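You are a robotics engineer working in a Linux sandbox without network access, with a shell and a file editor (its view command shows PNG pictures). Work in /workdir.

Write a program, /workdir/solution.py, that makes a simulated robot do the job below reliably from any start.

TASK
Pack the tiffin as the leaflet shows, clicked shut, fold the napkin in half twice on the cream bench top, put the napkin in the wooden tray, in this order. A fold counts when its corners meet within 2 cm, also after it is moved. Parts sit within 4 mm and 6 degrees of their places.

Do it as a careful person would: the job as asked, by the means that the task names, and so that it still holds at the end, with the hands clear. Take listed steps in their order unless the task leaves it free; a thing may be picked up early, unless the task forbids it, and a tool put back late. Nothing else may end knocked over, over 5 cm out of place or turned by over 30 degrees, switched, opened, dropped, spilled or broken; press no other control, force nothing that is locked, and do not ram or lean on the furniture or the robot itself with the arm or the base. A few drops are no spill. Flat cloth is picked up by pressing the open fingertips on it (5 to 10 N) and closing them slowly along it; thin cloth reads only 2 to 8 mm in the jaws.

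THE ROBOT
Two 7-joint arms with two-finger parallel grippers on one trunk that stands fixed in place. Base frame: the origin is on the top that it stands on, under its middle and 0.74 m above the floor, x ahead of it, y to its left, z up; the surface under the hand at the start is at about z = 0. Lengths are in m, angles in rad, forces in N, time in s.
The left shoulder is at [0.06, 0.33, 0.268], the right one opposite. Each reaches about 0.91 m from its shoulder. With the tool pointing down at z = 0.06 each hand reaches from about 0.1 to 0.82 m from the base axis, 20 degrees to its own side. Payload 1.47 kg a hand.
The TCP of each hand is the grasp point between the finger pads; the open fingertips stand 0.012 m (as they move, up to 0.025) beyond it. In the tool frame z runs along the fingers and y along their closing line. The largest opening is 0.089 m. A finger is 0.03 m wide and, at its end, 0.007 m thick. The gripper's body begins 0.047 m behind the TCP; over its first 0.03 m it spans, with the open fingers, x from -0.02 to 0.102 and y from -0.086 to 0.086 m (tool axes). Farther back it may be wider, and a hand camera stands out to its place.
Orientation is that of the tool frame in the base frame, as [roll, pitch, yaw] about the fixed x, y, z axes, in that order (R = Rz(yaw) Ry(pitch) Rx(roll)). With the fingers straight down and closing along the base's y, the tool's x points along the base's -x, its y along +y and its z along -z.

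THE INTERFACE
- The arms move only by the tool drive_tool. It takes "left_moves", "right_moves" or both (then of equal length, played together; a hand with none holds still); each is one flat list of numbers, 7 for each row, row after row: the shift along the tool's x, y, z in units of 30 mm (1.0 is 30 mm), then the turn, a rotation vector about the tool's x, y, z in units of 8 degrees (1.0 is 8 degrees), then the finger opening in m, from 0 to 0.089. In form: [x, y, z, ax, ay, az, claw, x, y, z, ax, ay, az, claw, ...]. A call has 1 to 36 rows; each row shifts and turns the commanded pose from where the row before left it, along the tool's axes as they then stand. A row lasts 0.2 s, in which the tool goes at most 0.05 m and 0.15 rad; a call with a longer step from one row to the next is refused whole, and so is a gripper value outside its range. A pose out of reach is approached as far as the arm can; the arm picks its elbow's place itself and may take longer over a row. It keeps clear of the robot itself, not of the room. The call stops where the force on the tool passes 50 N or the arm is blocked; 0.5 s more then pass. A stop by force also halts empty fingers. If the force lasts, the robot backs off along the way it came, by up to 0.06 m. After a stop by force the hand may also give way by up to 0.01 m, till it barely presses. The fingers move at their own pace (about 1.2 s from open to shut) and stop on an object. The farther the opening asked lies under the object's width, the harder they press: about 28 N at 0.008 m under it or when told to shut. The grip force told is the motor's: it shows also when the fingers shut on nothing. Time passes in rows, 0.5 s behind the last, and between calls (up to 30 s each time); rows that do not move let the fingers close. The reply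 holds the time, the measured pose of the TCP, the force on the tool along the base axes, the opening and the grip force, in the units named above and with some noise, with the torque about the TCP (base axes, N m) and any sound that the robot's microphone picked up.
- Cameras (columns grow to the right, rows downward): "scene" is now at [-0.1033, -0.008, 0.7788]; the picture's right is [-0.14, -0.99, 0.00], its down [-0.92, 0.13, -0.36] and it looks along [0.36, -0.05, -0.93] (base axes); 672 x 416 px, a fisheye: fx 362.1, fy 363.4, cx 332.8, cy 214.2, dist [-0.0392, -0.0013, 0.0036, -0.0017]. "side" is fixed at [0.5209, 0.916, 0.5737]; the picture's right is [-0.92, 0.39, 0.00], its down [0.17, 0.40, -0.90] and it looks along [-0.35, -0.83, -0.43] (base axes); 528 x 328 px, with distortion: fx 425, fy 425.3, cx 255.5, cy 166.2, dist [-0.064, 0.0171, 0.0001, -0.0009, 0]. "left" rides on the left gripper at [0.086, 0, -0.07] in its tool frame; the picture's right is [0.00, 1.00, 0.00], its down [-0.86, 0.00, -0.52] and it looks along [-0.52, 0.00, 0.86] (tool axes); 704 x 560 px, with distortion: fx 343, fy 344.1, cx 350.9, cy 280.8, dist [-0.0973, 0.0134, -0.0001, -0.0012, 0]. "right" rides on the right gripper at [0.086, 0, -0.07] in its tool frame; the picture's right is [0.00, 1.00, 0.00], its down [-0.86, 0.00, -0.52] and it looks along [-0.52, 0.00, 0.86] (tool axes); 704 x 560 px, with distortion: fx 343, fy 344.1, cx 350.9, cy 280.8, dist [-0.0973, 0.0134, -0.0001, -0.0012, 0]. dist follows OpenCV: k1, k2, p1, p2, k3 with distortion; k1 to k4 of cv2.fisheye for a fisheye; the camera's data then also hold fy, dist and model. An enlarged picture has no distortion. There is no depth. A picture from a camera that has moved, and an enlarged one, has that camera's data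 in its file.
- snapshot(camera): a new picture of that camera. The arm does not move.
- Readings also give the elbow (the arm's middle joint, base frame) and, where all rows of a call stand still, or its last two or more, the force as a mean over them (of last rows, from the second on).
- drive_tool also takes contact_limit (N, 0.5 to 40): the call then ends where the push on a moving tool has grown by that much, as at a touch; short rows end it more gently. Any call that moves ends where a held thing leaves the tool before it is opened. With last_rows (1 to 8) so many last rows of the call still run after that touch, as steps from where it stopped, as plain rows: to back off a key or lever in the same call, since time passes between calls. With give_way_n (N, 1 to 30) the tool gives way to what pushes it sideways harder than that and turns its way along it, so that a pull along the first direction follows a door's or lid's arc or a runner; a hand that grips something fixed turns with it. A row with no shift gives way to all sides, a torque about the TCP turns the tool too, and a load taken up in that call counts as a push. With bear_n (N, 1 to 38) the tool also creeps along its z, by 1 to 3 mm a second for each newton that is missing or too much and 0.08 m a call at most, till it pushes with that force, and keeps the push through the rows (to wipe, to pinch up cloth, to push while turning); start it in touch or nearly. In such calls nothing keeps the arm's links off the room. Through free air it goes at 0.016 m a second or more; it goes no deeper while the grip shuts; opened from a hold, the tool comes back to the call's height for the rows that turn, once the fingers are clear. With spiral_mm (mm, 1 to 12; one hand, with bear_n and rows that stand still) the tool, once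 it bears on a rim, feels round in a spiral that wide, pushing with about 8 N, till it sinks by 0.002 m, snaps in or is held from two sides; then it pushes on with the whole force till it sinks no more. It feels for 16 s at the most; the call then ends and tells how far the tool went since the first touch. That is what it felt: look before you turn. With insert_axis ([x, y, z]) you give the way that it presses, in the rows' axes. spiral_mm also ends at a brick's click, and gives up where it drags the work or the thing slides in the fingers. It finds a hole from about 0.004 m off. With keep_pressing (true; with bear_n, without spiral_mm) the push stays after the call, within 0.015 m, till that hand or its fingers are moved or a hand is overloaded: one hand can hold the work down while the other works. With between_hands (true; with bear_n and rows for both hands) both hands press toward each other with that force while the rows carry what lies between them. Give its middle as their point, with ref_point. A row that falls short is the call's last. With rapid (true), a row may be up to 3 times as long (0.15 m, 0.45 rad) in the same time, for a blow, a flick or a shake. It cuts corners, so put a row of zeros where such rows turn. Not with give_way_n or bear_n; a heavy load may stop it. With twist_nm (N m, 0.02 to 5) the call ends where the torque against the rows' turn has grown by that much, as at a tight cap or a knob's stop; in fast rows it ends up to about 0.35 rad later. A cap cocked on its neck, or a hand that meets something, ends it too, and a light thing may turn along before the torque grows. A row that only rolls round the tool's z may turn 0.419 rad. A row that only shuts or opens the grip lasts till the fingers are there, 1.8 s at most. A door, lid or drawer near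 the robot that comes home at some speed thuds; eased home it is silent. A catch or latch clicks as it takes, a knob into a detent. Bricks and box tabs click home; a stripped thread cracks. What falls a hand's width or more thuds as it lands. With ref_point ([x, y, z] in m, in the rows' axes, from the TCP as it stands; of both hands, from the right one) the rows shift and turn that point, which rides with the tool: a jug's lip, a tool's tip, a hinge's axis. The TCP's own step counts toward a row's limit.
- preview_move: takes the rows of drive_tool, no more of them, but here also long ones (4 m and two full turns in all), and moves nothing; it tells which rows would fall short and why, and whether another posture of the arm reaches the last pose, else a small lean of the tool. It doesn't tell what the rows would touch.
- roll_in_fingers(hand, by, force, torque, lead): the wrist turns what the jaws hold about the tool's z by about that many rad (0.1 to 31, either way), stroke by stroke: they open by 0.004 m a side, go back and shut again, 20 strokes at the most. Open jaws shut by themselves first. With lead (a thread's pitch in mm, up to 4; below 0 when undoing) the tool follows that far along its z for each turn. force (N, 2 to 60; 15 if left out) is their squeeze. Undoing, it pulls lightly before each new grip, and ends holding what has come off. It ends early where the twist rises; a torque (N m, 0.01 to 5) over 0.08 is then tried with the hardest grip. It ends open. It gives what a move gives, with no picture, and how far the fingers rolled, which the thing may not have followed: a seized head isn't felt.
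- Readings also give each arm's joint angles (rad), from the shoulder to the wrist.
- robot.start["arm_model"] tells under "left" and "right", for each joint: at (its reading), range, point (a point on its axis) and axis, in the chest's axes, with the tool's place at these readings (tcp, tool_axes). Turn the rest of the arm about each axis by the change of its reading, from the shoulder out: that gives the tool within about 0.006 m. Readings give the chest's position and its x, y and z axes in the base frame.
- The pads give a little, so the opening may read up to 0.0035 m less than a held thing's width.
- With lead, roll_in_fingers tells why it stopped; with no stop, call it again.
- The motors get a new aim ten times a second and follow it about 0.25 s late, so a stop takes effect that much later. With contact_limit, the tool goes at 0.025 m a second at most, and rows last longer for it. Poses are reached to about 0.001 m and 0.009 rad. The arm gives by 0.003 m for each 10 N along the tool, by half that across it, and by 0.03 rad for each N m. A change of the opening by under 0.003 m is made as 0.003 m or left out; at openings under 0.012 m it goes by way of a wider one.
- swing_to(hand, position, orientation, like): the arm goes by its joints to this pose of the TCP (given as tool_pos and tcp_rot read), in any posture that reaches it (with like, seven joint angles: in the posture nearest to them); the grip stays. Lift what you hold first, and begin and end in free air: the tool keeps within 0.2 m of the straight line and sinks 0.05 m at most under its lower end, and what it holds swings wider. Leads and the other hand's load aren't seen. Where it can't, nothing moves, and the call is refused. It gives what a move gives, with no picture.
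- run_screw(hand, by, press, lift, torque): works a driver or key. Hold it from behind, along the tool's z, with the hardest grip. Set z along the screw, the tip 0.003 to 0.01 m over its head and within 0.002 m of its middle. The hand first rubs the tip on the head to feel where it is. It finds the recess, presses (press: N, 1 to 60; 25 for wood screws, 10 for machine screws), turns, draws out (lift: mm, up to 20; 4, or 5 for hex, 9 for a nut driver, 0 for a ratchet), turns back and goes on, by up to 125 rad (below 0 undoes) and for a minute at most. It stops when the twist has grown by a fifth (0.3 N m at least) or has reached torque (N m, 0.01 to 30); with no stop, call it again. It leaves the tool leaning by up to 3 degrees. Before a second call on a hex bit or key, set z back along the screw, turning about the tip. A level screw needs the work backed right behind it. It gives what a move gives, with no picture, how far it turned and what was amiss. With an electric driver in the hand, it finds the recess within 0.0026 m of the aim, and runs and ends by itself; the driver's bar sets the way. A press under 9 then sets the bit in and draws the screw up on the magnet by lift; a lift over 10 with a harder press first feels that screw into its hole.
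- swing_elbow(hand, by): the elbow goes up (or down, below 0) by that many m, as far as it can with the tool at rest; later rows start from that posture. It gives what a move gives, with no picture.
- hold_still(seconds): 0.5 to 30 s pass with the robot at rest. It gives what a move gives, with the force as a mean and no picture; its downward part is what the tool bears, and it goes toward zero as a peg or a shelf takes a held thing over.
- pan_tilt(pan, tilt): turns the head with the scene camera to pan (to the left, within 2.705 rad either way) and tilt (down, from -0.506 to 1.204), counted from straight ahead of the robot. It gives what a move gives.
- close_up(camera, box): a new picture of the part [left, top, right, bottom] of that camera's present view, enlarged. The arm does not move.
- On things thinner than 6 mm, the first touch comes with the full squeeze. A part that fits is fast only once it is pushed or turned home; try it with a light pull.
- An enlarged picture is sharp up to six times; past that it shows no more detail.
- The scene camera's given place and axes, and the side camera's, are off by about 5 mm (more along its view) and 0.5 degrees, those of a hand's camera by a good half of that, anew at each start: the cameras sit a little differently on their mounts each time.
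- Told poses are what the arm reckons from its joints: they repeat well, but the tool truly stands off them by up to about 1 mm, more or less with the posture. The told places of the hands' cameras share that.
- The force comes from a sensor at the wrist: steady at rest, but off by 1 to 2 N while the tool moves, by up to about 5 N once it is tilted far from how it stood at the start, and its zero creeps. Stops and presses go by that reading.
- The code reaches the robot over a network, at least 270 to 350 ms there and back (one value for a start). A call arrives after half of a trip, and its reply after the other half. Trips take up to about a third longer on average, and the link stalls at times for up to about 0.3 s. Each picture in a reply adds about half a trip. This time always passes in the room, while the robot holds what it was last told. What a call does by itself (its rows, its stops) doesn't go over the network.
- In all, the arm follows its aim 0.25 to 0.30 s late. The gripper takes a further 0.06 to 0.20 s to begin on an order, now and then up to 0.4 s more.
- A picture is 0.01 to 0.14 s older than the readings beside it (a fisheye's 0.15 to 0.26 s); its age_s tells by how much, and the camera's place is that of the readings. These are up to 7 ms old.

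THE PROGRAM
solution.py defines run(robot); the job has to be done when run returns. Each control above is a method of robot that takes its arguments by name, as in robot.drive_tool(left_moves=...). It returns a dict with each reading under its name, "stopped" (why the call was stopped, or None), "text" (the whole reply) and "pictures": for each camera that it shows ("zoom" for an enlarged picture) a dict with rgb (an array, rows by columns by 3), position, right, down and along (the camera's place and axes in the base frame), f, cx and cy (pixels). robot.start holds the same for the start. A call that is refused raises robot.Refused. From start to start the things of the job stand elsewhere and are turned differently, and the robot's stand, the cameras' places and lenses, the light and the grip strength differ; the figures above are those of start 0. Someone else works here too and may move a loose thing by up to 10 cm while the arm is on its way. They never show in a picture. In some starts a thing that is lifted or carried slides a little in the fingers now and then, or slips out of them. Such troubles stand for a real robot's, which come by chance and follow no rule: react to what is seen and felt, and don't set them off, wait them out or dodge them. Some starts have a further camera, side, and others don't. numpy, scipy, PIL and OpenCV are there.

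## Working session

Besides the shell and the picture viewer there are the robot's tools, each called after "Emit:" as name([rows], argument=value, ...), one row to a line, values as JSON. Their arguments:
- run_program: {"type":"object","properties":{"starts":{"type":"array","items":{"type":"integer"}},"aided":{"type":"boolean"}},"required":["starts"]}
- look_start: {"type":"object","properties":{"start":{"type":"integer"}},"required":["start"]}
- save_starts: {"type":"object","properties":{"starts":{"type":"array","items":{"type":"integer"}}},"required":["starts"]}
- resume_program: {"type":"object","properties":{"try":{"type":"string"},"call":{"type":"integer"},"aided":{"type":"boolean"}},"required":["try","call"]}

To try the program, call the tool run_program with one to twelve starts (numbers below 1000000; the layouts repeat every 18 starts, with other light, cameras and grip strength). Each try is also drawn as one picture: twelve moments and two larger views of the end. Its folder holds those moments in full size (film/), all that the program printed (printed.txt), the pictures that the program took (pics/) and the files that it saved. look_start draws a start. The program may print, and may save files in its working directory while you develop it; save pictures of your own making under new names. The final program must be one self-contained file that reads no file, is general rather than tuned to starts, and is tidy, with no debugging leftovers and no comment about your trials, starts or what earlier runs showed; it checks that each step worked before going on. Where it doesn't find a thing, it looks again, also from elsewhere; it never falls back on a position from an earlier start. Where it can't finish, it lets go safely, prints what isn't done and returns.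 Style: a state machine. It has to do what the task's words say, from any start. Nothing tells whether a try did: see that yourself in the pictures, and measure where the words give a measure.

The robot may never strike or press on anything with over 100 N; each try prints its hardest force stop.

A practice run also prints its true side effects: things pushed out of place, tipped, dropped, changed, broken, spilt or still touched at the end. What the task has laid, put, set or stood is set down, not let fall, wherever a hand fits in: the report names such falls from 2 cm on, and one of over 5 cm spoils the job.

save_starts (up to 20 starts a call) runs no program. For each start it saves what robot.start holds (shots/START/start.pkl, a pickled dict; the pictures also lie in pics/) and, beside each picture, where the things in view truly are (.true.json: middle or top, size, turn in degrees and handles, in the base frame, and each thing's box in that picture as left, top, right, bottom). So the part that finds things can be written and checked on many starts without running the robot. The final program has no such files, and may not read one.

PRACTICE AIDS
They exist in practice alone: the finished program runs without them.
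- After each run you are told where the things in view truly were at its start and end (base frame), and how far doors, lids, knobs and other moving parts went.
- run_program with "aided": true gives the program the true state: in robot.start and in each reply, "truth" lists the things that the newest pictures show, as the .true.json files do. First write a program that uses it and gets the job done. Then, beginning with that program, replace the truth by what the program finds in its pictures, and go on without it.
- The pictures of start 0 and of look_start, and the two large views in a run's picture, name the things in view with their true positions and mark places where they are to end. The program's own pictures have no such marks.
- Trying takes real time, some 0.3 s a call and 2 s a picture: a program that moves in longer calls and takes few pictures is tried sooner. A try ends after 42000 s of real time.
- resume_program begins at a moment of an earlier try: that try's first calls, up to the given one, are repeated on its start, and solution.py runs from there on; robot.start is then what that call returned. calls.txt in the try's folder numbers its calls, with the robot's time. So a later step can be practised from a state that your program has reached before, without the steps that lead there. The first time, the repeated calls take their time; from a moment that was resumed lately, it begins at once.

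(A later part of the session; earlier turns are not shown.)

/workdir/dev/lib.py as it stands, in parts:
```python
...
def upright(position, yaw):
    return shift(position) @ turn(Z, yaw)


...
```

Emit:
run_program(starts=[1,2,3,4,5,6,7,8,10,12,15,17], aided=true)

```text
start 1: the program ran to its end; ended at 398 s after 135 calls; force stops 0; side effects: none; picture: runs/097_start1/film.png
truly, at the start (base frame, m): tiffin carrier middle [0.271, 0.029, 0.077], turned -91.0 degrees; yellow tin middle [0.462, 0.327, 0.029], turned -92.0 degrees; green tin middle [0.457, 0.207, 0.029], turned -92.0 degrees; red tin middle [0.345, 0.332, 0.029], turned -92.0 degrees; pickle pot middle [0.257, 0.372, 0.022], turned -92.0 degrees; steel cover middle [0.336, 0.185, 0.022], turned 90.0 degrees; tiffin spoon middle [0.206, 0.372, 0.066], turned -92.0 degrees; salt pot middle [0.254, 0.308, 0.027], turned -92.0 degrees; pickle lid middle [0.251, 0.245, 0.016], turned 88.0 degrees; carrying handle middle [0.156, 0.197, 0.014], turned 128.0 degrees; salt lid middle [0.249, 0.177, 0.016], turned 88.0 degrees; napkin middle [0.356, -0.18, 0.014], its own corners [[0.338, -0.231, 0.001], [0.256, -0.178, 0.03], [0.315, -0.033, 0.001], [0.505, -0.216, 0.003]], 41% lying open; cream bench top top [0.332, -0.075, 0.0], turned 90.0 degrees; napkin tray top [0.317, -0.454, 0.005], turned -84.0 degrees; leaflet middle [0.603, -0.175, 0.133], turned -87.0 degrees; yellow chopping board middle [0.345, 0.272, 0.023], turned -92.0 degrees
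truly, at the end (base frame, m): tiffin carrier middle [0.381, 0.52, 0.077], turned -92.0 degrees; yellow tin middle [0.462, 0.327, 0.029], turned -92.0 degrees; green tin middle [0.457, 0.207, 0.029], turned -92.0 degrees; red tin middle [0.345, 0.332, 0.029], turned -92.0 degrees; pickle pot middle [0.257, 0.372, 0.022], turned -92.0 degrees; steel cover middle [0.336, 0.185, 0.022], turned 90.0 degrees; tiffin spoon middle [0.206, 0.372, 0.066], turned -92.0 degrees; salt pot middle [0.254, 0.308, 0.027], turned -92.0 degrees; pickle lid middle [0.251, 0.245, 0.016], turned 88.0 degrees; carrying handle middle [0.156, 0.197, 0.014], turned 128.0 degrees; salt lid middle [0.249, 0.177, 0.016], turned 88.0 degrees; napkin middle [0.318, -0.451, 0.008], its own corners [[0.387, -0.376, 0.006], [0.391, -0.387, 0.008], [0.377, -0.365, 0.007], [0.38, -0.369, 0.006]], 26% lying open; cream bench top top [0.332, -0.075, 0.0], turned 90.0 degrees; napkin tray top [0.317, -0.454, 0.005], turned -84.0 degrees; wooden tray middle [0.317, -0.454, 0.011], turned -84.0 degrees; leaflet middle [0.603, -0.175, 0.133], turned -87.0 degrees
A0 0 (0, 0) -1: spreads 1 S short[8,3] along[-3,-3] z3 | w [32, 37] hung x[7,6,-1] y[8,6,2] gap[-1,8,29] | w [32, 37] quarter x[3,-5,-13] y[5,6,0] =17 | w [53] mid x[14,8,-1] y[11,11,5] =18 | end x[16,12,4] y[10,8,3] =19 | quarter x[23,18,11] y[13,10,3] =26 | [check_tray: the corners of the second fold do not meet]

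start 2: the program ran to its end; ended at 446 s after 151 calls; force stops 0; side effects: none; picture: runs/097_start2/film.png
truly, at the start (base frame, m): tiffin carrier middle [0.328, 0.181, 0.077], turned -31.0 degrees; yellow tin middle [0.467, 0.535, 0.029], turned -90.0 degrees; green tin middle [0.467, 0.415, 0.029], turned -90.0 degrees; red tin middle [0.35, 0.535, 0.029], turned -90.0 degrees; pickle pot middle [0.26, 0.572, 0.022], turned -90.0 degrees; steel cover middle [0.35, 0.415, 0.022], turned -90.0 degrees; tiffin spoon middle [0.209, 0.57, 0.066], turned -90.0 degrees; salt pot middle [0.26, 0.508, 0.027], turned -90.0 degrees; pickle lid middle [0.26, 0.445, 0.016], turned 90.0 degrees; carrying handle middle [0.17, 0.498, 0.015], turned 160.0 degrees; salt lid middle [0.26, 0.377, 0.016], turned 90.0 degrees; napkin middle [0.355, 0.018, 0.015], its own corners [[0.338, -0.031, 0.001], [0.257, 0.022, 0.03], [0.317, 0.166, 0.009], [0.483, -0.006, 0.001]], 41% lying open; cream bench top top [0.332, 0.125, 0.0], turned 90.0 degrees; napkin tray top [0.319, -0.227, 0.005], turned -88.0 degrees; leaflet middle [0.598, 0.008, 0.133], turned -87.0 degrees; red tape gun middle [0.241, 0.939, 0.029], turned 10.0 degrees
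truly, at the end (base frame, m): tiffin carrier middle [0.4, 0.709, 0.077], turned -30.0 degrees; yellow tin middle [0.467, 0.535, 0.029], turned -90.0 degrees; green tin middle [0.467, 0.415, 0.029], turned -90.0 degrees; red tin middle [0.35, 0.535, 0.029], turned -90.0 degrees; pickle pot middle [0.26, 0.572, 0.022], turned -90.0 degrees; steel cover middle [0.35, 0.415, 0.022], turned -90.0 degrees; tiffin spoon middle [0.209, 0.57, 0.066], turned -90.0 degrees; salt pot middle [0.26, 0.508, 0.027], turned -90.0 degrees; pickle lid middle [0.26, 0.445, 0.016], turned 90.0 degrees; carrying handle middle [0.17, 0.498, 0.015], turned 160.0 degrees; salt lid middle [0.26, 0.377, 0.016], turned 90.0 degrees; napkin middle [0.322, -0.205, 0.01], its own corners [[0.41, -0.141, 0.006], [0.404, -0.161, 0.007], [0.314, -0.119, 0.026], [0.32, -0.119, 0.024]], 28% lying open; cream bench top top [0.332, 0.125, 0.0], turned 90.0 degrees; napkin tray top [0.319, -0.227, 0.005], turned -88.0 degrees; wooden tray middle [0.319, -0.227, 0.011], turned -88.0 degrees; leaflet middle [0.598, 0.008, 0.133], turned -87.0 degrees
A1 0.5 (0, 0) -1: spreads 1 S short[52,46] along[-6,-7] z3 | w [23, 36] hung x[23,16,-1] y[77,76,-8] gap[-4,4,9] | w [23, 36] quarter x[15,12,-15] y[84,75,-13] =102 | [check_quarter: the corners of the second fold do not meet] w [20] mid x[39,35,13] y[95,89,-1] =103 | end x[45,45,18] y[85,80,-7] =98 | quarter x[44,43,20] y[89,83,-6] =101 | [check_tray: the corners of the second fold do not meet]

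start 3: the program ran to its end; ended at 301 s after 104 calls; force stops 0; side effects: none; picture: runs/097_start3/film.png
truly, at the start (base frame, m): tiffin carrier middle [0.334, 0.198, 0.077], turned -71.0 degrees; yellow tin middle [0.467, 0.535, 0.029], turned -90.0 degrees; green tin middle [0.467, 0.415, 0.029], turned -90.0 degrees; red tin middle [0.35, 0.535, 0.029], turned -90.0 degrees; pickle pot middle [0.26, 0.572, 0.022], turned -90.0 degrees; steel cover middle [0.35, 0.415, 0.022], turned -90.0 degrees; tiffin spoon middle [0.209, 0.57, 0.066], turned -90.0 degrees; salt pot middle [0.26, 0.508, 0.027], turned -90.0 degrees; pickle lid middle [0.26, 0.445, 0.016], turned 90.0 degrees; carrying handle middle [0.138, 0.514, 0.007], turned -94.0 degrees; salt lid middle [0.26, 0.377, 0.016], turned 90.0 degrees; napkin middle [0.355, 0.02, 0.015], its own corners [[0.338, -0.031, 0.001], [0.256, 0.022, 0.03], [0.313, 0.161, 0.019], [0.499, -0.002, 0.0]], 39% lying open; cream bench top top [0.332, 0.125, 0.0], turned 90.0 degrees; napkin tray top [0.329, -0.225, 0.005], turned -90.0 degrees; leaflet middle [0.591, 0.012, 0.133], turned -92.0 degrees; red tape gun middle [0.241, 0.939, 0.029], turned 10.0 degrees
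truly, at the end (base frame, m): tiffin carrier middle [0.384, 0.716, 0.077], turned -74.0 degrees; yellow tin middle [0.467, 0.535, 0.029], turned -90.0 degrees; green tin middle [0.467, 0.415, 0.029], turned -90.0 degrees; red tin middle [0.35, 0.535, 0.029], turned -90.0 degrees; pickle pot middle [0.26, 0.572, 0.022], turned -90.0 degrees; steel cover middle [0.35, 0.415, 0.022], turned -90.0 degrees; tiffin spoon middle [0.209, 0.57, 0.066], turned -90.0 degrees; salt pot middle [0.26, 0.508, 0.027], turned -90.0 degrees; pickle lid middle [0.26, 0.445, 0.016], turned 90.0 degrees; carrying handle middle [0.138, 0.514, 0.007], turned -94.0 degrees; salt lid middle [0.26, 0.377, 0.016], turned 90.0 degrees; napkin middle [0.287, 0.084, 0.003], its own corners [[0.441, 0.157, 0.002], [0.141, 0.161, 0.002], [0.135, 0.098, 0.001], [0.437, 0.136, 0.001]], 50% lying open; cream bench top top [0.332, 0.125, 0.0], turned 90.0 degrees; napkin tray top [0.329, -0.225, 0.005], turned -90.0 degrees; leaflet middle [0.59, 0.012, 0.133], turned -92.0 degrees
A2 0.8 (0, 0) -1: spreads 1 S short[63,21] along[-4,-3] z2 | ~~~~^^^^^^^^^^^^^^
  File "solution.py", line 2201, in strip_site
    best = best_of(gaps, merits[some] + np.minimum(gaps, 0.015), 'there is no room for the second fold')
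  File "solution.py", line 554, in best_of
    raise Setback(complaint)
<run_path>.Setback: there is no room for the second fold

start 4: the program ran to its end; ended at 425 s after 138 calls; force stops 0; side effects: none; picture: runs/097_start4/film.png
truly, at the start (base frame, m): tiffin carrier middle [0.328, 0.012, 0.077], turned 55.0 degrees; yellow tin middle [0.467, 0.335, 0.029], turned -90.0 degrees; green tin middle [0.467, 0.215, 0.029], turned -90.0 degrees; red tin middle [0.35, 0.335, 0.029], turned -90.0 degrees; pickle pot middle [0.26, 0.372, 0.022], turned -90.0 degrees; steel cover middle [0.35, 0.215, 0.022], turned -90.0 degrees; tiffin spoon middle [0.209, 0.37, 0.066], turned -90.0 degrees; salt pot middle [0.26, 0.308, 0.027], turned -90.0 degrees; pickle lid middle [0.26, 0.245, 0.016], turned 90.0 degrees; carrying handle middle [0.113, 0.197, 0.007], turned -28.0 degrees; salt lid middle [0.26, 0.177, 0.016], turned 90.0 degrees; napkin middle [0.356, -0.179, 0.015], its own corners [[0.338, -0.231, 0.001], [0.256, -0.178, 0.03], [0.315, -0.034, 0.006], [0.496, -0.2, 0.0]], 40% lying open; cream bench top top [0.332, -0.075, 0.0], turned 90.0 degrees; napkin tray top [0.312, -0.454, 0.005], turned -92.0 degrees; leaflet middle [0.592, -0.15, 0.133], turned -95.0 degrees; yellow chopping board middle [0.352, 0.275, 0.023], turned -90.0 degrees
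truly, at the end (base frame, m): tiffin carrier middle [0.424, 0.544, 0.077], turned 71.0 degrees; yellow tin middle [0.467, 0.335, 0.029], turned -90.0 degrees; green tin middle [0.467, 0.215, 0.029], turned -90.0 degrees; red tin middle [0.35, 0.335, 0.029], turned -90.0 degrees; pickle pot middle [0.26, 0.372, 0.022], turned -90.0 degrees; steel cover middle [0.35, 0.215, 0.022], turned -90.0 degrees; tiffin spoon middle [0.209, 0.37, 0.066], turned -90.0 degrees; salt pot middle [0.26, 0.308, 0.027], turned -90.0 degrees; pickle lid middle [0.26, 0.245, 0.016], turned 90.0 degrees; carrying handle middle [0.113, 0.197, 0.007], turned -28.0 degrees; salt lid middle [0.26, 0.177, 0.016], turned 90.0 degrees; napkin middle [0.306, -0.446, 0.008], its own corners [[0.372, -0.36, 0.006], [0.368, -0.381, 0.008], [0.353, -0.357, 0.008], [0.361, -0.355, 0.006]], 27% lying open; cream bench top top [0.332, -0.075, 0.0], turned 90.0 degrees; napkin tray top [0.312, -0.454, 0.005], turned -92.0 degrees; wooden tray middle [0.312, -0.454, 0.011], turned -92.0 degrees; leaflet middle [0.592, -0.15, 0.133], turned -95.0 degrees
A1 0 (12.5, 12.5) -1: spreads 1 S short[2,3] along[-6,-4] z3 | w [32, 28] hung x[18,25,15] y[11,7,-11] gap[-4,10,25] | w [32, 28] quarter x[16,19,7] y[11,3,-8] =21 | [check_quarter: the corners of the second fold do not meet] w [21] mid x[18,22,12] y[14,6,-6] =23 | end x[23,25,20] y[14,6,-6] =26 | quarter x[26,27,20] y[11,2,-7] =28 | [check_tray: the corners of the second fold do not meet]

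start 5: the program ran to its end; ended at 96 s after 40 calls; force stops 0; side effects: none; picture: runs/097_start5/film.png
truly, at the start (base frame, m): tiffin carrier middle [0.271, 0.188, 0.077], turned -104.0 degrees; yellow tin middle [0.459, 0.515, 0.029], turned -94.0 degrees; green tin middle [0.451, 0.395, 0.029], turned -94.0 degrees; red tin middle [0.343, 0.523, 0.029], turned -94.0 degrees; pickle pot middle [0.255, 0.566, 0.022], turned -94.0 degrees; steel cover middle [0.334, 0.403, 0.022], turned -94.0 degrees; tiffin spoon middle [0.204, 0.568, 0.066], turned -94.0 degrees; salt pot middle [0.251, 0.502, 0.027], turned -94.0 degrees; pickle lid middle [0.246, 0.44, 0.016], turned 86.0 degrees; carrying handle middle [0.153, 0.507, 0.014], turned 143.0 degrees; salt lid middle [0.242, 0.372, 0.016], turned 86.0 degrees; napkin middle [0.356, 0.021, 0.014], its own corners [[0.338, -0.031, 0.001], [0.256, 0.022, 0.03], [0.314, 0.165, 0.01], [0.506, -0.016, 0.003]], 42% lying open; cream bench top top [0.332, 0.125, 0.0], turned 90.0 degrees; napkin tray top [0.326, -0.224, 0.005], turned -88.0 degrees; leaflet middle [0.615, 0.078, 0.133], turned -91.0 degrees; red tape gun middle [0.241, 0.939, 0.029], turned 10.0 degrees
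truly, at the end (base frame, m): tiffin carrier middle [0.241, 0.217, 0.077], turned -104.0 degrees; yellow tin middle [0.459, 0.515, 0.029], turned -94.0 degrees; green tin middle [0.451, 0.395, 0.029], turned -94.0 degrees; red tin middle [0.343, 0.523, 0.029], turned -94.0 degrees; pickle pot middle [0.255, 0.566, 0.022], turned -94.0 degrees; steel cover middle [0.334, 0.403, 0.022], turned -94.0 degrees; tiffin spoon middle [0.204, 0.568, 0.066], turned -94.0 degrees; salt pot middle [0.251, 0.502, 0.027], turned -94.0 degrees; pickle lid middle [0.246, 0.44, 0.016], turned 86.0 degrees; carrying handle middle [0.153, 0.507, 0.014], turned 143.0 degrees; salt lid middle [0.242, 0.372, 0.016], turned 86.0 degrees; napkin middle [0.356, 0.021, 0.014], its own corners [[0.338, -0.031, 0.001], [0.256, 0.022, 0.03], [0.313, 0.166, 0.001], [0.506, -0.016, 0.003]], 42% lying open; cream bench top top [0.332, 0.125, 0.0], turned 90.0 degrees; napkin tray top [0.326, -0.224, 0.005], turned -88.0 degrees; yellow chopping board middle [0.34, 0.463, 0.023], turned -94.0 degrees; leaflet middle [0.615, 0.078, 0.133], turned -91.0 degrees
A2 0.5 (3, 0) -1: m, first + 35 * failures + np.array([0, 120, 240]))
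    ~~~~~~~~~~~~~~~~~~~~^^^^^^^^^^^^^^^^^^^^^^^^^^^^^^^^^^^^^^^^^^^^^^^^^^^^^^
  File "solution.py", line 1486, in calibrate
    raise Setback('the pictures of the carrier do not agree')
<run_path>.Setback: the pictures of the carrier do not agree

start 6: the program ran to its end; ended at 498 s after 175 calls; force stops 0; side effects: none; picture: runs/097_start6/film.png
truly, at the start (base frame, m): tiffin carrier middle [0.325, -0.078, 0.077], turned 115.0 degrees; yellow tin middle [0.459, 0.233, 0.029], turned -90.0 degrees; green tin middle [0.458, 0.113, 0.029], turned -90.0 degrees; red tin middle [0.342, 0.266, 0.029], turned 176.0 degrees; pickle pot middle [0.252, 0.271, 0.022], turned -90.0 degrees; steel cover middle [0.341, 0.114, 0.022], turned -90.0 degrees; tiffin spoon middle [0.201, 0.27, 0.066], turned -90.0 degrees; salt pot middle [0.224, 0.213, 0.027], turned 171.0 degrees; pickle lid middle [0.252, 0.144, 0.016], turned 90.0 degrees; carrying handle middle [0.146, 0.168, 0.007], turned 102.0 degrees; salt lid middle [0.251, 0.076, 0.016], turned 90.0 degrees; napkin middle [0.355, -0.281, 0.014], its own corners [[0.338, -0.331, 0.001], [0.257, -0.277, 0.03], [0.315, -0.147, 0.022], [0.478, -0.305, 0.001]], 39% lying open; cream bench top top [0.332, -0.175, 0.0], turned 90.0 degrees; napkin tray top [0.26, -0.611, 0.005], turned -93.0 degrees; yellow chopping board middle [0.344, 0.174, 0.023], turned -90.0 degrees; leaflet middle [0.577, -0.263, 0.133], turned -92.0 degrees
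truly, at the end (base frame, m): tiffin carrier middle [0.415, 0.446, 0.077], turned 112.0 degrees; yellow tin middle [0.459, 0.233, 0.029], turned -90.0 degrees; green tin middle [0.458, 0.113, 0.029], turned -90.0 degrees; red tin middle [0.342, 0.266, 0.029], turned 176.0 degrees; pickle pot middle [0.252, 0.271, 0.022], turned -90.0 degrees; steel cover middle [0.341, 0.114, 0.022], turned -90.0 degrees; tiffin spoon middle [0.201, 0.27, 0.066], turned -90.0 degrees; salt pot middle [0.224, 0.213, 0.027], turned 171.0 degrees; pickle lid middle [0.252, 0.144, 0.016], turned 90.0 degrees; carrying handle middle [0.146, 0.168, 0.007], turned 102.0 degrees; salt lid middle [0.251, 0.076, 0.016], turned 90.0 degrees; napkin middle [0.291, -0.573, 0.014], its own corners [[0.319, -0.476, 0.034], [0.318, -0.504, 0.044], [0.304, -0.496, 0.052], [0.314, -0.497, 0.041]], 24% lying open; cream bench top top [0.332, -0.175, 0.0], turned 90.0 degrees; napkin tray top [0.26, -0.611, 0.005], turned -93.0 degrees; wooden tray middle [0.26, -0.611, 0.011], turned -93.0 degrees
A0 0.8 (3, 0) -1: [spread the fingers closed on no cloth ] spreads 2 S short[7,6] along[-5,-5] z14 | w [71, 28] hung x[10,-3,0] y[9,3,0] gap[1,9,36] | w [31, 28] quarter x[9,-10,-8] y[5,6,-4] =24 | w [28] mid x[16,5,1] y[-4,4,-6] =22 | end x[15,5,1] y[-8,-7,-27] =33 | quarter x[9,1,-13] y[-13,-8,-25] =31 | [check_tray: the napkin does not lie inside the tray]

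start 7: the program ran to its end; ended at 484 s after 164 calls; force stops 0; side effects: none; picture: runs/097_start7/film.png
truly, at the start (base frame, m): tiffin carrier middle [0.37, 0.217, 0.077], turned 174.0 degrees; yellow tin middle [0.467, 0.535, 0.029], turned -90.0 degrees; green tin middle [0.466, 0.392, 0.029], turned 170.0 degrees; red tin middle [0.35, 0.535, 0.029], turned -90.0 degrees; pickle pot middle [0.26, 0.572, 0.022], turned -90.0 degrees; steel cover middle [0.35, 0.415, 0.022], turned -90.0 degrees; tiffin spoon middle [0.209, 0.57, 0.066], turned -90.0 degrees; salt pot middle [0.26, 0.508, 0.027], turned -90.0 degrees; pickle lid middle [0.26, 0.445, 0.016], turned 90.0 degrees; carrying handle middle [0.105, 0.463, 0.007], turned -61.0 degrees; salt lid middle [0.236, 0.345, 0.014], turned 68.0 degrees; napkin middle [0.356, 0.02, 0.014], its own corners [[0.338, -0.031, 0.001], [0.256, 0.022, 0.03], [0.316, 0.167, 0.002], [0.502, -0.007, 0.0]], 41% lying open; cream bench top top [0.332, 0.125, 0.0], turned 90.0 degrees; napkin tray top [0.332, -0.26, 0.005], turned -90.0 degrees; leaflet middle [0.598, 0.063, 0.133], turned -93.0 degrees; red tape gun middle [0.241, 0.939, 0.029], turned 10.0 degrees
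truly, at the end (base frame, m): tiffin carrier middle [0.403, 0.761, 0.077], turned 144.0 degrees; yellow tin middle [0.467, 0.535, 0.029], turned -90.0 degrees; green tin middle [0.466, 0.392, 0.029], turned 170.0 degrees; red tin middle [0.35, 0.535, 0.029], turned -90.0 degrees; pickle pot middle [0.26, 0.572, 0.022], turned -90.0 degrees; steel cover middle [0.35, 0.415, 0.022], turned -90.0 degrees; tiffin spoon middle [0.209, 0.57, 0.066], turned -90.0 degrees; salt pot middle [0.26, 0.508, 0.027], turned -90.0 degrees; pickle lid middle [0.26, 0.445, 0.016], turned 90.0 degrees; carrying handle middle [0.105, 0.463, 0.007], turned -61.0 degrees; salt lid middle [0.236, 0.345, 0.014], turned 68.0 degrees; napkin middle [0.345, -0.244, 0.01], its own corners [[0.25, -0.215, 0.006], [0.267, -0.163, 0.007], [0.36, -0.149, 0.036], [0.34, -0.175, 0.011]], 31% lying open; cream bench top top [0.332, 0.125, 0.0], turned 90.0 degrees; napkin tray top [0.332, -0.26, 0.005], turned -90.0 degrees; wooden tray middle [0.332, -0.26, 0.011], turned -90.0 degrees
A1 0 (15.5, 12.5) -1: spreads 1 S short[52,43] along[3,-3] z1 | w [27, 41] hung x[32,71,41] y[85,92,25] gap[8,29,9] | w [27, 41] quarter x[29,65,22] y[77,60,3] =89 | [check_quarter: the corners of the second fold do not meet] w [20] mid x[27,64,24] y[76,73,2] =99 | end x[31,57,42] y[87,108,14] =126 | quarter x[53,82,54] y[83,99,9] =132 | [check_tray: the corners of the second fold do not meet]

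start 8: the program ran to its end; ended at 405 s after 138 calls; force stops 0; side effects: none; picture: runs/097_start8/film.png
truly, at the start (base frame, m): tiffin carrier middle [0.311, 0.247, 0.077], turned 177.0 degrees; yellow tin middle [0.456, 0.579, 0.029], turned -6.0 degrees; green tin middle [0.466, 0.393, 0.029], turned -22.0 degrees; red tin middle [0.337, 0.558, 0.029], turned -2.0 degrees; pickle pot middle [0.25, 0.57, 0.022], turned -88.0 degrees; steel cover middle [0.346, 0.416, 0.022], turned -88.0 degrees; tiffin spoon middle [0.199, 0.566, 0.066], turned -88.0 degrees; salt pot middle [0.253, 0.506, 0.027], turned -88.0 degrees; pickle lid middle [0.255, 0.443, 0.016], turned 92.0 degrees; carrying handle middle [0.112, 0.441, 0.007], turned -34.0 degrees; salt lid middle [0.257, 0.375, 0.016], turned 92.0 degrees; napkin middle [0.355, 0.021, 0.014], its own corners [[0.338, -0.031, 0.001], [0.256, 0.022, 0.03], [0.315, 0.167, 0.001], [0.493, 0.004, 0.0]], 40% lying open; cream bench top top [0.332, 0.125, 0.0], turned 90.0 degrees; napkin tray top [0.315, -0.224, 0.005], turned -90.0 degrees; leaflet middle [0.579, 0.043, 0.133], turned -85.0 degrees; red tape gun middle [0.241, 0.939, 0.029], turned 10.0 degrees
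truly, at the end (base frame, m): tiffin carrier middle [0.392, 0.753, 0.077], turned 178.0 degrees; yellow tin middle [0.456, 0.579, 0.029], turned -6.0 degrees; green tin middle [0.466, 0.393, 0.029], turned -22.0 degrees; red tin middle [0.337, 0.558, 0.029], turned -2.0 degrees; pickle pot middle [0.25, 0.57, 0.022], turned -88.0 degrees; steel cover middle [0.346, 0.416, 0.022], turned -88.0 degrees; tiffin spoon middle [0.199, 0.566, 0.066], turned -88.0 degrees; salt pot middle [0.253, 0.506, 0.027], turned -88.0 degrees; pickle lid middle [0.255, 0.443, 0.016], turned 92.0 degrees; carrying handle middle [0.112, 0.441, 0.007], turned -34.0 degrees; salt lid middle [0.257, 0.375, 0.016], turned 92.0 degrees; napkin middle [0.31, -0.213, 0.013], its own corners [[0.396, -0.148, 0.006], [0.378, -0.152, 0.007], [0.362, -0.142, 0.007], [0.313, -0.116, 0.023]], 27% lying open; cream bench top top [0.332, 0.125, 0.0], turned 90.0 degrees; napkin tray top [0.315, -0.224, 0.005], turned -90.0 degrees; wooden tray middle [0.315, -0.224, 0.011], turned -90.0 degrees; leaflet middle [0.579, 0.043, 0.133], turned -85.0 degrees
A2 0 (6, 6) -1: spreads 1 S short[27,36] along[0,-14] z3 | w [23, 43] hung x[6,29,2] y[26,57,-16] gap[0,15,24] | w [23, 39] quarter x[1,20,-15] y[18,61,-25] =92 | [check_quarter: the corners of the second fold do not meet] w [20] mid x[5,22,-11] y[22,68,-21] =95 | end x[10,35,2] y[16,66,-18] =92 | quarter x[11,38,3] y[16,64,-18] =91 | [check_tray: the corners of the second fold do not meet]

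start 10: the program ran to its end; ended at 449 s after 149 calls; force stops 0; side effects: none; picture: runs/097_start10/film.png
truly, at the start (base frame, m): tiffin carrier middle [0.357, 0.013, 0.077], turned -10.0 degrees; yellow tin middle [0.46, 0.382, 0.029], turned 92.0 degrees; green tin middle [0.449, 0.24, 0.029], turned 91.0 degrees; red tin middle [0.348, 0.334, 0.029], turned -89.0 degrees; pickle pot middle [0.258, 0.37, 0.022], turned -89.0 degrees; steel cover middle [0.349, 0.214, 0.022], turned -89.0 degrees; tiffin spoon middle [0.207, 0.368, 0.066], turned -89.0 degrees; salt pot middle [0.258, 0.306, 0.027], turned -89.0 degrees; pickle lid middle [0.259, 0.243, 0.016], turned 91.0 degrees; carrying handle middle [0.129, 0.197, 0.007], turned 31.0 degrees; salt lid middle [0.217, 0.157, 0.016], turned -63.0 degrees; napkin middle [0.356, -0.18, 0.014], its own corners [[0.338, -0.231, 0.001], [0.256, -0.178, 0.03], [0.312, -0.038, 0.012], [0.507, -0.213, 0.0]], 41% lying open; cream bench top top [0.332, -0.075, 0.0], turned 90.0 degrees; napkin tray top [0.308, -0.428, 0.005], turned -84.0 degrees; leaflet middle [0.599, -0.186, 0.133], turned -89.0 degrees; yellow chopping board middle [0.351, 0.274, 0.023], turned -89.0 degrees
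truly, at the end (base frame, m): tiffin carrier middle [0.402, 0.514, 0.077], turned -30.0 degrees; yellow tin middle [0.46, 0.382, 0.029], turned 92.0 degrees; green tin middle [0.449, 0.24, 0.029], turned 91.0 degrees; red tin middle [0.348, 0.334, 0.029], turned -89.0 degrees; pickle pot middle [0.258, 0.37, 0.022], turned -89.0 degrees; steel cover middle [0.349, 0.214, 0.022], turned -89.0 degrees; tiffin spoon middle [0.207, 0.368, 0.066], turned -89.0 degrees; salt pot middle [0.258, 0.306, 0.027], turned -89.0 degrees; pickle lid middle [0.259, 0.243, 0.016], turned 91.0 degrees; carrying handle middle [0.129, 0.197, 0.007], turned 31.0 degrees; salt lid middle [0.217, 0.157, 0.016], turned -63.0 degrees; napkin middle [0.304, -0.404, 0.009], its own corners [[0.366, -0.318, 0.006], [0.377, -0.347, 0.006], [0.349, -0.324, 0.008], [0.342, -0.312, 0.028]], 28% lying open; cream bench top top [0.332, -0.075, 0.0], turned 90.0 degrees; napkin tray top [0.308, -0.428, 0.005], turned -84.0 degrees; wooden tray middle [0.308, -0.428, 0.011], turned -84.0 degrees; leaflet middle [0.598, -0.186, 0.133], turned -89.0 degrees
A1 0.5 (6, 6) -1: spreads 1 S short[2,15] along[-3,-6] z9 | [check_strip: the corners of the first fold do not meet] w [27, 31] hung x[15,37,22] y[14,48,17] gap[14,15,24] | w [27, 31] quarter x[13,31,12] y[26,37,7] =48 | [check_quarter: the corners of the second fold do not meet] w [20] mid x[21,40,24] y[31,43,14] =59 | end x[26,38,30] y[24,29,7] =53 | quarter x[28,41,31] y[23,28,6] =54 | [check_tray: the corners of the second fold do not meet]

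start 12: the program ran to its end; ended at 363 s after 124 calls; force stops 0; side effects: none; picture: runs/097_start12/film.png
truly, at the start (base frame, m): tiffin carrier middle [0.382, 0.0, 0.077], turned 0.0 degrees; yellow tin middle [0.467, 0.335, 0.029], turned -90.0 degrees; green tin middle [0.467, 0.215, 0.029], turned -90.0 degrees; red tin middle [0.35, 0.335, 0.029], turned -90.0 degrees; pickle pot middle [0.266, 0.383, 0.022], turned 99.0 degrees; steel cover middle [0.35, 0.215, 0.022], turned -90.0 degrees; tiffin spoon middle [0.209, 0.37, 0.066], turned -90.0 degrees; salt pot middle [0.24, 0.308, 0.027], turned -13.0 degrees; pickle lid middle [0.26, 0.245, 0.016], turned 90.0 degrees; carrying handle middle [0.142, 0.204, 0.011], turned -7.0 degrees; salt lid middle [0.26, 0.177, 0.016], turned 90.0 degrees; napkin middle [0.356, -0.179, 0.014], its own corners [[0.338, -0.231, 0.001], [0.256, -0.178, 0.03], [0.315, -0.035, 0.001], [0.507, -0.215, 0.002]], 41% lying open; cream bench top top [0.332, -0.075, 0.0], turned 90.0 degrees; napkin tray top [0.326, -0.447, 0.005], turned -89.0 degrees; leaflet middle [0.593, -0.118, 0.133], turned -84.0 degrees; yellow chopping board middle [0.352, 0.275, 0.023], turned -90.0 degrees
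truly, at the end (base frame, m): tiffin carrier middle [0.409, 0.517, 0.077], turned 0.0 degrees; yellow tin middle [0.467, 0.335, 0.029], turned -90.0 degrees; green tin middle [0.467, 0.215, 0.029], turned -90.0 degrees; red tin middle [0.35, 0.335, 0.029], turned -90.0 degrees; pickle pot middle [0.266, 0.383, 0.022], turned 99.0 degrees; steel cover middle [0.35, 0.215, 0.022], turned -90.0 degrees; tiffin spoon middle [0.209, 0.37, 0.066], turned -90.0 degrees; salt pot middle [0.24, 0.308, 0.027], turned -13.0 degrees; pickle lid middle [0.26, 0.245, 0.016], turned 90.0 degrees; carrying handle middle [0.142, 0.204, 0.011], turned -7.0 degrees; salt lid middle [0.26, 0.177, 0.016], turned 90.0 degrees; napkin middle [0.326, -0.443, 0.008], its own corners [[0.392, -0.368, 0.006], [0.408, -0.383, 0.007], [0.396, -0.363, 0.007], [0.388, -0.365, 0.006]], 26% lying open; cream bench top top [0.332, -0.075, 0.0], turned 90.0 degrees; napkin tray top [0.326, -0.447, 0.005], turned -89.0 degrees; wooden tray middle [0.326, -0.447, 0.011], turned -89.0 degrees
A0 0 (9, 6) -1: [uncover: the carrier is no longer where it was] spreads 1 S short[6,6] along[-7,-5] z4 | w [32, 41] hung x[21,21,18] y[12,19,17] gap[-1,10,33] | w [27, 41] quarter x[17,14,9] y[11,20,15] =24 | w [95] mid x[17,14,8] y[12,21,16] =25 | end x[18,17,13] y[12,20,16] =26 | quarter x[21,19,16] y[11,19,15] =27 | [check_tray: the corners of the second fold do not meet]

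start 15: the program ran to its end; ended at 94 s after 40 calls; force stops 0; side effects: none; picture: runs/097_start15/film.png
truly, at the start (base frame, m): tiffin carrier middle [0.364, 0.229, 0.077], turned 69.0 degrees; yellow tin middle [0.467, 0.535, 0.029], turned -90.0 degrees; green tin middle [0.467, 0.415, 0.029], turned -90.0 degrees; red tin middle [0.35, 0.535, 0.029], turned -90.0 degrees; pickle pot middle [0.26, 0.572, 0.022], turned -90.0 degrees; steel cover middle [0.35, 0.415, 0.022], turned -90.0 degrees; tiffin spoon middle [0.209, 0.57, 0.066], turned -90.0 degrees; salt pot middle [0.26, 0.508, 0.027], turned -90.0 degrees; pickle lid middle [0.247, 0.419, 0.016], turned 20.0 degrees; carrying handle middle [0.141, 0.475, 0.007], turned 103.0 degrees; salt lid middle [0.224, 0.358, 0.016], turned 88.0 degrees; napkin middle [0.356, 0.02, 0.014], its own corners [[0.338, -0.031, 0.001], [0.256, 0.02, 0.026], [0.322, 0.168, 0.001], [0.48, -0.002, 0.001]], 40% lying open; cream bench top top [0.332, 0.125, 0.0], turned 90.0 degrees; napkin tray top [0.313, -0.199, 0.005], turned -80.0 degrees; leaflet middle [0.58, 0.026, 0.133], turned -91.0 degrees; red tape gun middle [0.241, 0.939, 0.029], turned 10.0 degrees
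truly, at the end (base frame, m): tiffin carrier middle [0.346, 0.251, 0.077], turned 83.0 degrees; yellow tin middle [0.467, 0.535, 0.029], turned -90.0 degrees; green tin middle [0.467, 0.415, 0.029], turned -90.0 degrees; red tin middle [0.35, 0.535, 0.029], turned -90.0 degrees; pickle pot middle [0.26, 0.572, 0.022], turned -90.0 degrees; steel cover middle [0.35, 0.415, 0.022], turned -90.0 degrees; tiffin spoon middle [0.209, 0.57, 0.066], turned -90.0 degrees; salt pot middle [0.26, 0.508, 0.027], turned -90.0 degrees; pickle lid middle [0.247, 0.419, 0.016], turned 20.0 degrees; carrying handle middle [0.141, 0.475, 0.007], turned 103.0 degrees; salt lid middle [0.224, 0.358, 0.016], turned 88.0 degrees; napkin middle [0.356, 0.02, 0.014], its own corners [[0.338, -0.031, 0.001], [0.256, 0.02, 0.026], [0.322, 0.168, 0.001], [0.48, -0.002, 0.001]], 40% lying open; cream bench top top [0.332, 0.125, 0.0], turned 90.0 degrees; napkin tray top [0.313, -0.199, 0.005], turned -80.0 degrees; yellow chopping board middle [0.352, 0.475, 0.023], turned -90.0 degrees; leaflet middle [0.58, 0.026, 0.133], turned -91.0 degrees
A2 0.5 (-3, 0) -1: m, first + 35 * failures + np.array([0, 120, 240]))
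    ~~~~~~~~~~~~~~~~~~~~^^^^^^^^^^^^^^^^^^^^^^^^^^^^^^^^^^^^^^^^^^^^^^^^^^^^^^
  File "solution.py", line 1486, in calibrate
    raise Setback('the pictures of the carrier do not agree')
<run_path>.Setback: the pictures of the carrier do not agree

start 17: the program ran to its end; ended at 90 s after 37 calls; force stops 0; side effects: none; picture: runs/097_start17/film.png
truly, at the start (base frame, m): tiffin carrier middle [0.309, 0.25, 0.077], turned -102.0 degrees; yellow tin middle [0.417, 0.585, 0.029], turned -90.0 degrees; green tin middle [0.417, 0.465, 0.029], turned -90.0 degrees; red tin middle [0.307, 0.613, 0.029], turned 103.0 degrees; pickle pot middle [0.21, 0.622, 0.022], turned -90.0 degrees; steel cover middle [0.307, 0.505, 0.022], turned -91.0 degrees; tiffin spoon middle [0.159, 0.62, 0.066], turned -90.0 degrees; salt pot middle [0.206, 0.509, 0.027], turned -4.0 degrees; pickle lid middle [0.295, 0.403, 0.016], turned 152.0 degrees; carrying handle middle [0.098, 0.454, 0.012], turned -44.0 degrees; salt lid middle [0.21, 0.427, 0.016], turned 90.0 degrees; napkin middle [0.306, 0.07, 0.015], its own corners [[0.288, 0.019, 0.001], [0.206, 0.072, 0.03], [0.262, 0.203, 0.031], [0.458, 0.036, 0.003]], 39% lying open; cream bench top top [0.282, 0.175, 0.0], turned 90.0 degrees; napkin tray top [0.264, -0.183, 0.005], turned -85.0 degrees; leaflet middle [0.555, 0.062, 0.133], turned -91.0 degrees; wooden tray middle [0.264, -0.183, 0.011], turned -85.0 degrees
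truly, at the end (base frame, m): tiffin carrier middle [0.309, 0.302, 0.077], turned -102.0 degrees; yellow tin middle [0.417, 0.585, 0.029], turned -90.0 degrees; green tin middle [0.417, 0.465, 0.029], turned -90.0 degrees; red tin middle [0.307, 0.613, 0.029], turned 103.0 degrees; pickle pot middle [0.21, 0.622, 0.022], turned -90.0 degrees; steel cover middle [0.307, 0.505, 0.022], turned -91.0 degrees; tiffin spoon middle [0.159, 0.62, 0.066], turned -90.0 degrees; salt pot middle [0.206, 0.509, 0.027], turned -4.0 degrees; pickle lid middle [0.295, 0.403, 0.016], turned 152.0 degrees; carrying handle middle [0.098, 0.454, 0.012], turned -44.0 degrees; salt lid middle [0.21, 0.427, 0.016], turned 90.0 degrees; napkin middle [0.306, 0.07, 0.014], its own corners [[0.288, 0.019, 0.001], [0.206, 0.072, 0.03], [0.262, 0.214, 0.001], [0.458, 0.036, 0.003]], 41% lying open; cream bench top top [0.282, 0.175, 0.0], turned 90.0 degrees; napkin tray top [0.264, -0.183, 0.005], turned -85.0 degrees; yellow chopping board middle [0.302, 0.525, 0.023], turned -90.0 degrees; leaflet middle [0.555, 0.062, 0.133], turned -91.0 degrees
A1 0.8 (3, 0) -1: m, first + 35 * failures + np.array([0, 120, 240]))
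    ~~~~~~~~~~~~~~~~~~~~^^^^^^^^^^^^^^^^^^^^^^^^^^^^^^^^^^^^^^^^^^^^^^^^^^^^^^
  File "solution.py", line 1486, in calibrate
    raise Setback('the pictures of the carrier do not agree')
<run_path>.Setback: the pictures of the carrier do not agree
```

```bash
cd /workdir
ls runs/097_start1/pics | tail -8; grep -n -E "STATE" runs/097_start1/log.txt; grep -v -E "REFUSED" runs/097_start17/log.txt | cut -c1-200 | tail -12;  grep -v -E "REFUSED" runs/097_start5/log.txt | cut -c1-200 | tail -6; sed -n 1,231p src/50_scout.py
```

```text
156_scene.json
156_scene.png
158_scene.json
158_scene.png
162_zoom.json
162_zoom.png
163_scene.json
163_scene.png
11:186 STATE first_fold call 62
24:276 STATE second_fold call 91
32:358 STATE stow call 112
12 survey [0.22, 0.85, 0.56]
12 carrier 0.34
27 carrier 0.62
32 carrier 0.49
42 draw left [0, 50, 0] 0 18
52 check ([-4, 3], -0.3) 0.69
59 grip 0.01
66 carrier 0.6
71 carrier 0.4
89 mount [-5, 4] [-5, 5, 1, 2, 3, 1] [0.33, 0.41, 0.51]
42 draw left [-31, 30, 0] 0 19
51 check ([4, 5], -3.6) 0.42
57 grip 0.0099
64 carrier 0.45
69 carrier 0.37
96 mount [-2, -5] [-3, -4, 0, 6, 3, -4] [0.39, 0.38, 0.35]


# ------------------------------------------------- keeping track of things

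class Scout:
    """Finds the things, remembers where they are and tells the room about them."""

    def __init__(self, mover, eyes):
        self.mover, self.eyes, self.room = mover, eyes, mover.room
        self.carrier = None
        self.places, self.seated = {}, {}

    def record(self, part, frame):
        self.places[part.name], self.room.tubes[part.name] = frame, part.tubes(frame)

    def forget(self, part):
        self.places.pop(part.name, None)
        self.room.tubes.pop(part.name, None)

    def record_carrier(self, frame):
        own = [(0.008 * Z, 0.058), (SALT_RING + 0.012 * Z, 0.023), (SLOT + SLOT_TOP * Z, 0.012)]
        own += [(post + POST_TOP * Z, POST_RADIUS) for post in POSTS]
        self.carrier, self.room.tubes['carrier'] = frame, [tube(apply(frame, top), radius) for top, radius in own]
        for name, seat in self.seated.items():
            self.room.tubes['carrier'] += NAMED[name].tubes(frame @ seat)

    def stack(self):
        return max((part.seat[2] + part.height for part in PARTS[:3] if part.name in self.seated), default=0.0)

    def outline(self, eye):
        """The carrier's outline as it is packed by now."""
        shown = [NAMED[name] for name in ('salt lid', 'handle') if name in self.seated]
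        return np.vstack([carrier_shape(eye, self.stack(), HANDLE not in shown)]
                         + [part.shape(eye - part.seat) + [*part.seat, 0, 0, 0, 0] for part in shown])

    def survey(self, attempt):
        """Finds the board, the tray, the leaflet and the carrier; each attempt looks from elsewhere."""
        mover, room, aside = self.mover, self.room, 0.06 * attempt * (-1) ** attempt
        if not attempt:
            mover.drive({arm: [raised(arm.aim, 0.1)] for arm in mover.arms})
        mover.rest(mover.right)
        mover.travel(mover.left, shift(abs(aside) * (Z * 0.3 - X)) @ REST['left'])
        mover.call('pan_tilt', pan=2 * aside, tilt=1.1)
        views = [self.eyes.look(camera) for camera in ('scene', 'left', 'right')]
        found = {'board': find_slab(views, board_shape, 'board', BOARD_HALF, BOARD_TOP),
                 'tray': find_slab(views, tray_shape, 'wood', (TRAY_HALF, TRAY_HALF), TRAY_TOP),
                 'leaflet': find_leaflet(views)}
        self.note('survey', [round(float(merit), 2) for _, merit in found.values()])
        for name, (sighting, merit) in found.items():
            if merit < 0.2:
                raise Setback(f'the {name} is not to be seen')
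            fit(views[1:], [sighting], 0.005)
            setattr(room, name, sighting.pose)
        room.front = apply(room.leaflet, LEAFLET_LENGTH * np.sin(LEAFLET_LEAN) * X)[0] + 0.02
        room.right = min(-0.44, room.tray[1, 3] - 0.18)
        self.seek_carrier(views, (0.1, room.tray[1, 3]), (room.leaflet[0, 3], room.board[1, 3]))

    def refit(self, name, shape, views):
        """Sets the place of the board, the tray or the leaflet right. Tells whether the pictures show it."""
        sighting, merit = best_fit(views, [Sighting(shape, getattr(self.room, name))], 0.018, step=0.002)
        self.note('refit', name, mm(place_of(sighting.pose - getattr(self.room, name))), round(float(merit), 2))
        if merit > 0.4:
            setattr(self.room, name, sighting.pose)
        return merit > 0.4

    def seek_carrier(self, views, low, high):
        sighting, merit = find_carrier(views, self.room, self.outline, self.stack(), low, high)
        self.note('carrier', round(float(merit), 2))
        if merit < (0.2 if len(views) > 1 else 0.3):
            raise Setback('the carrier is not to be seen')
        self.record_carrier(sighting.pose)

    def find_tray(self, arm):
        """Measures the tray anew, and looks for it all around if it has been moved."""
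        view = self.eyes.look_at(arm, place_of(self.room.tray), 0.25, 0.4)
        if not self.refit('tray', tray_shape, [view]):
            sighting, merit = find_slab([view], tray_shape, 'wood', (TRAY_HALF, TRAY_HALF), TRAY_TOP)
            if merit < 0.2:
                raise Setback('the tray is not to be seen')
            self.room.tray = sighting.pose

    def covered(self, cloth):
        """The points of the carrier's footprint that lie under the cloth."""
        points = apply(self.carrier, FOOTPRINT)
        return points[cloth.query(points[:, :2])[0] < 0.003]

    def sight_carrier(self):
        return Sighting(self.outline, self.carrier, STANDING)

    def find_carrier_again(self, arm):
        """Looks for the carrier far around its last place, and then closely."""
        middle = place_of(self.carrier)
        for reach, distance in ((0.17, 0.4), (0.03, 0.3)):
            view = self.eyes.look_at(arm, middle + 0.04 * Z, reach + 0.09, distance, yaw=yaw_of(arm.pose) + 0.7)
            self.seek_carrier([view], middle - reach - 0.07, middle + reach + 0.07)
            middle = place_of(self.carrier)

    def calibrate(self, arm, yaws):
        """Learns how the hand's camera sits on its mount, from pictures of the carrier from several sides."""
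        views = [self.eyes.look_at(arm, place_of(self.carrier) + 0.05 * Z, 0.11, distance, lean * DEG, yaw * DEG)
                 for yaw, distance, lean in zip(yaws, (0.26, 0.33, 0.26), (25, 8, 25))]
        alone = [best_fit([view], [self.sight_carrier()], 0.016)[0] for view in views]
        effects = np.vstack([np.c_[np.eye(2), -view.carrier[:2, :2]] for view in views])
        rough = np.linalg.lstsq(effects, np.ravel([one.pose[:2, 3] for one in alone]), rcond=0.05)[0]
        sighting, mount = alone[1], self.eyes.mounts[arm.name] + [*rough[2:], 0, 0, 0, 0]
        sighting.pose[:2, 3] = rough[:2]
        for reach in (0.004, 0.0025):
            mount = fit(views, [sighting], reach, mount)
        self.note('mount', mm(rough[2:]), mm(mount), [round(float(sighting.score([view])), 2) for view in views])
        if min(sighting.score([view]) for view in views) < 0.4:
            raise Setback('the pictures of the carrier do not agree')
        self.eyes.mounts[arm.name] = mount
        self.record_carrier(sighting.pose)

    def match(self, part, views, frames, reach, spread=None, coloured=0.15):
        """The part's pose near one of these, if the pictures show it there."""
        def colours(guess):
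            return colour_share(views, guess.pose, part.patches)

        guesses = [Sighting(part.shape, frame, spread or part.spread) for frame in frames]
        sighting, merit = best_fit(views, guesses, reach, colours, max(0.001, reach / 8))
        self.last = sighting and (round(float(merit - colours(sighting)), 2), round(float(colours(sighting)), 2))
        if sighting and colours(sighting) > coloured and merit - colours(sighting) > 0.42:
            return sighting.pose
        return None

    def search(self, parts, first=None, turned=0.0):
        """Looks for these loose parts from ever more places, around the given point first."""
        arm, views = self.mover.left, []
        board, carrier = place_of(self.room.board), place_of(self.carrier)
        first = board - 0.05 * X if first is None else first
        stations = [(first, -70), (first, 20), (first, 90), (carrier, 60),
                    (carrier, -60), (board * [0.5, 1, 1], 0), (carrier * [0.5, 1, 1], 0), (board + 0.12 * Y, -120)]
        for i, (point, yaw) in enumerate(stations):
            self.eyes.aim(arm, point, 0.4, 18 * DEG, yaw * DEG + turned)
            views.append(self.eyes.look(arm.name))
            if i == 2:
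                self.refit('board', board_shape, views)
            low, high = np.maximum(point - 0.33, BENCH[0]), np.minimum(point + 0.33, BENCH[1])
            for part in parts if i >= 2 else ():
                if part.name not in self.places:
                    frames = [frame for frame in part.guesses(views[-3:], self.room, low, high)
                              if self.room.free_top(place_of(frame), ['board', 'tray']) > 0.004]
                    frame = self.match(part, views[-3:], frames, 0.01, coloured=0.55)
                    self.note('find', part, frame, self.last)
                    if frame is not None:
                        self.record(part, frame)
            if all(part.name in self.places for part in parts):
                return
        raise Setback(f'the {next(part.name for part in parts if part.name not in self.places)} is not to be seen')

    def find_spoon(self):
        """Looks for the spoon in the holder, which stands in one of two corners of the board."""
        for aside, side in product((130, 60, 200), (0, np.pi)):
            holder = self.room.board @ turn(Z, side) @ shift(HOLDER)
            frames = [holder @ turn(Z, yaw) for yaw in (0, np.pi)]
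            self.room.tubes['spoon'] = SPOON.tubes(holder)
            view = self.eyes.look_at(self.mover.left, apply(holder, 0.06 * Z), 0.07, 0.25, 35 * DEG,
                                     yaw_of(holder) + aside * DEG)
            frame = self.match(SPOON, [view], frames, 0.014)
            self.note('find', SPOON, frame, self.last)
            if frame is not None:
                return self.record(SPOON, frame)
        raise Setback('the spoon is not to be seen')

    def picture_of(self, arm, part, frame):
        balls = moved_balls(frame, part.balls)
        middle = balls[:, :3].mean(0)
        return self.eyes.close_up(arm.name, middle, (norm(balls[:, :3] - middle) + balls[:, 3]).max() + 0.02)

    def confirm(self, arm, part):
        """Makes sure that the part still stands where it was seen, and measures it anew."""
        old = self.places[part.name]
        frame = self.match(part, [self.picture_of(arm, part, old)], [old], 0.008)
        self.note('confirm', part, frame, self.last)
        if frame is None:
            self.forget(part)
            raise Setback(f'the {part.name} is no longer where it was')
        self.record(part, frame)
        return frame

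    def check_carrier(self, arm):
        """Measures the carrier anew. Tells whether it still stands about where it did."""
        view = self.eyes.close_up(arm.name, place_of(self.carrier) + 0.06 * Z, 0.115)
        sighting, merit = best_fit([view], [self.sight_carrier()], 0.006)
        self.note('check', sighting.pose, round(float(merit), 2))
        if merit > 0.35:
            self.record_carrier(sighting.pose)
        return merit > 0.35

    def sight_slot(self, arm):
        """Sets the carrier's place right by a close look at the spoon's slot."""
        view = self.eyes.close_up(arm.name, apply(self.carrier, SLOT + SLOT_TOP * Z), 0.025)
        sighting, merit = best_fit([view], [Sighting(slot_shape, self.carrier, STANDING[:5] + (1e-5,))], 0.003, step=0.0005)
        self.note('check', sighting.pose, round(float(merit), 2), np.round(1000 * place_of(sighting.pose - self.carrier), 1))
        if merit > 0.45:
            self.record_carrier(sighting.pose)

    def pickle_astray(self, arm):
        """The pickle lid's pose, and the step from there to the middle of the red tin and the carrier."""
        self.check_carrier(arm)
        parts = NAMED['red tin'], NAMED['pickle lid']
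        homes = [self.carrier @ shift(part.seat) for part in parts]
        view = self.picture_of(arm, parts[0], homes[0])
        red, lid = (self.match(part, [view], [home], 0.008) for part, home in zip(parts, homes))
        self.note('confirm', parts[0], red, self.last); self.note('confirm', parts[1], lid, self.last)
        if red is None or lid is None:
            raise Setback('the pickle pot is not to be seen in the red tin')
        return lid, place_of(0.7 * red + 0.3 * homes[0] - lid) * [1, 1, 0]

    def check_seat(self, arm, part, seat, felt):
        """Tells whether the part is seen in this seat, and was felt to go home. If it is only near, that is noted."""
        self.forget(part)
        if part is SPOON:
            self.eyes.aim(arm, apply(self.carrier, SLOT + 0.06 * Z), 0.27, 35 * DEG, yaw_of(self.carrier))
        if not self.check_carrier(arm):
            self.find_carrier_again(arm)
        home = self.carrier @ seat
        frame = self.match(part, [self.picture_of(arm, part, home)], [home], 0.008, STANDING if part is HANDLE else part.loose)
        self.note('seat', part, frame, self.last, None if frame is None else mm(place_of(inverse(home) @ frame)))
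        if frame is None:
            return False
        astray = apart(frame, self.carrier @ shift(part.seat))
        if not felt or astray > (0.006 if part is HANDLE else 0.004) or frame[2, 2] < np.cos(6 * DEG):
            self.seated.pop(part.base if part.is_lid else None, None)
            self.record_carrier(self.carrier)
            self.record(part, frame)
            return False
        self.seated[part.name] = seat if part is HANDLE else inverse(self.carrier) @ frame
        self.record_carrier(self.carrier)
        return True
```

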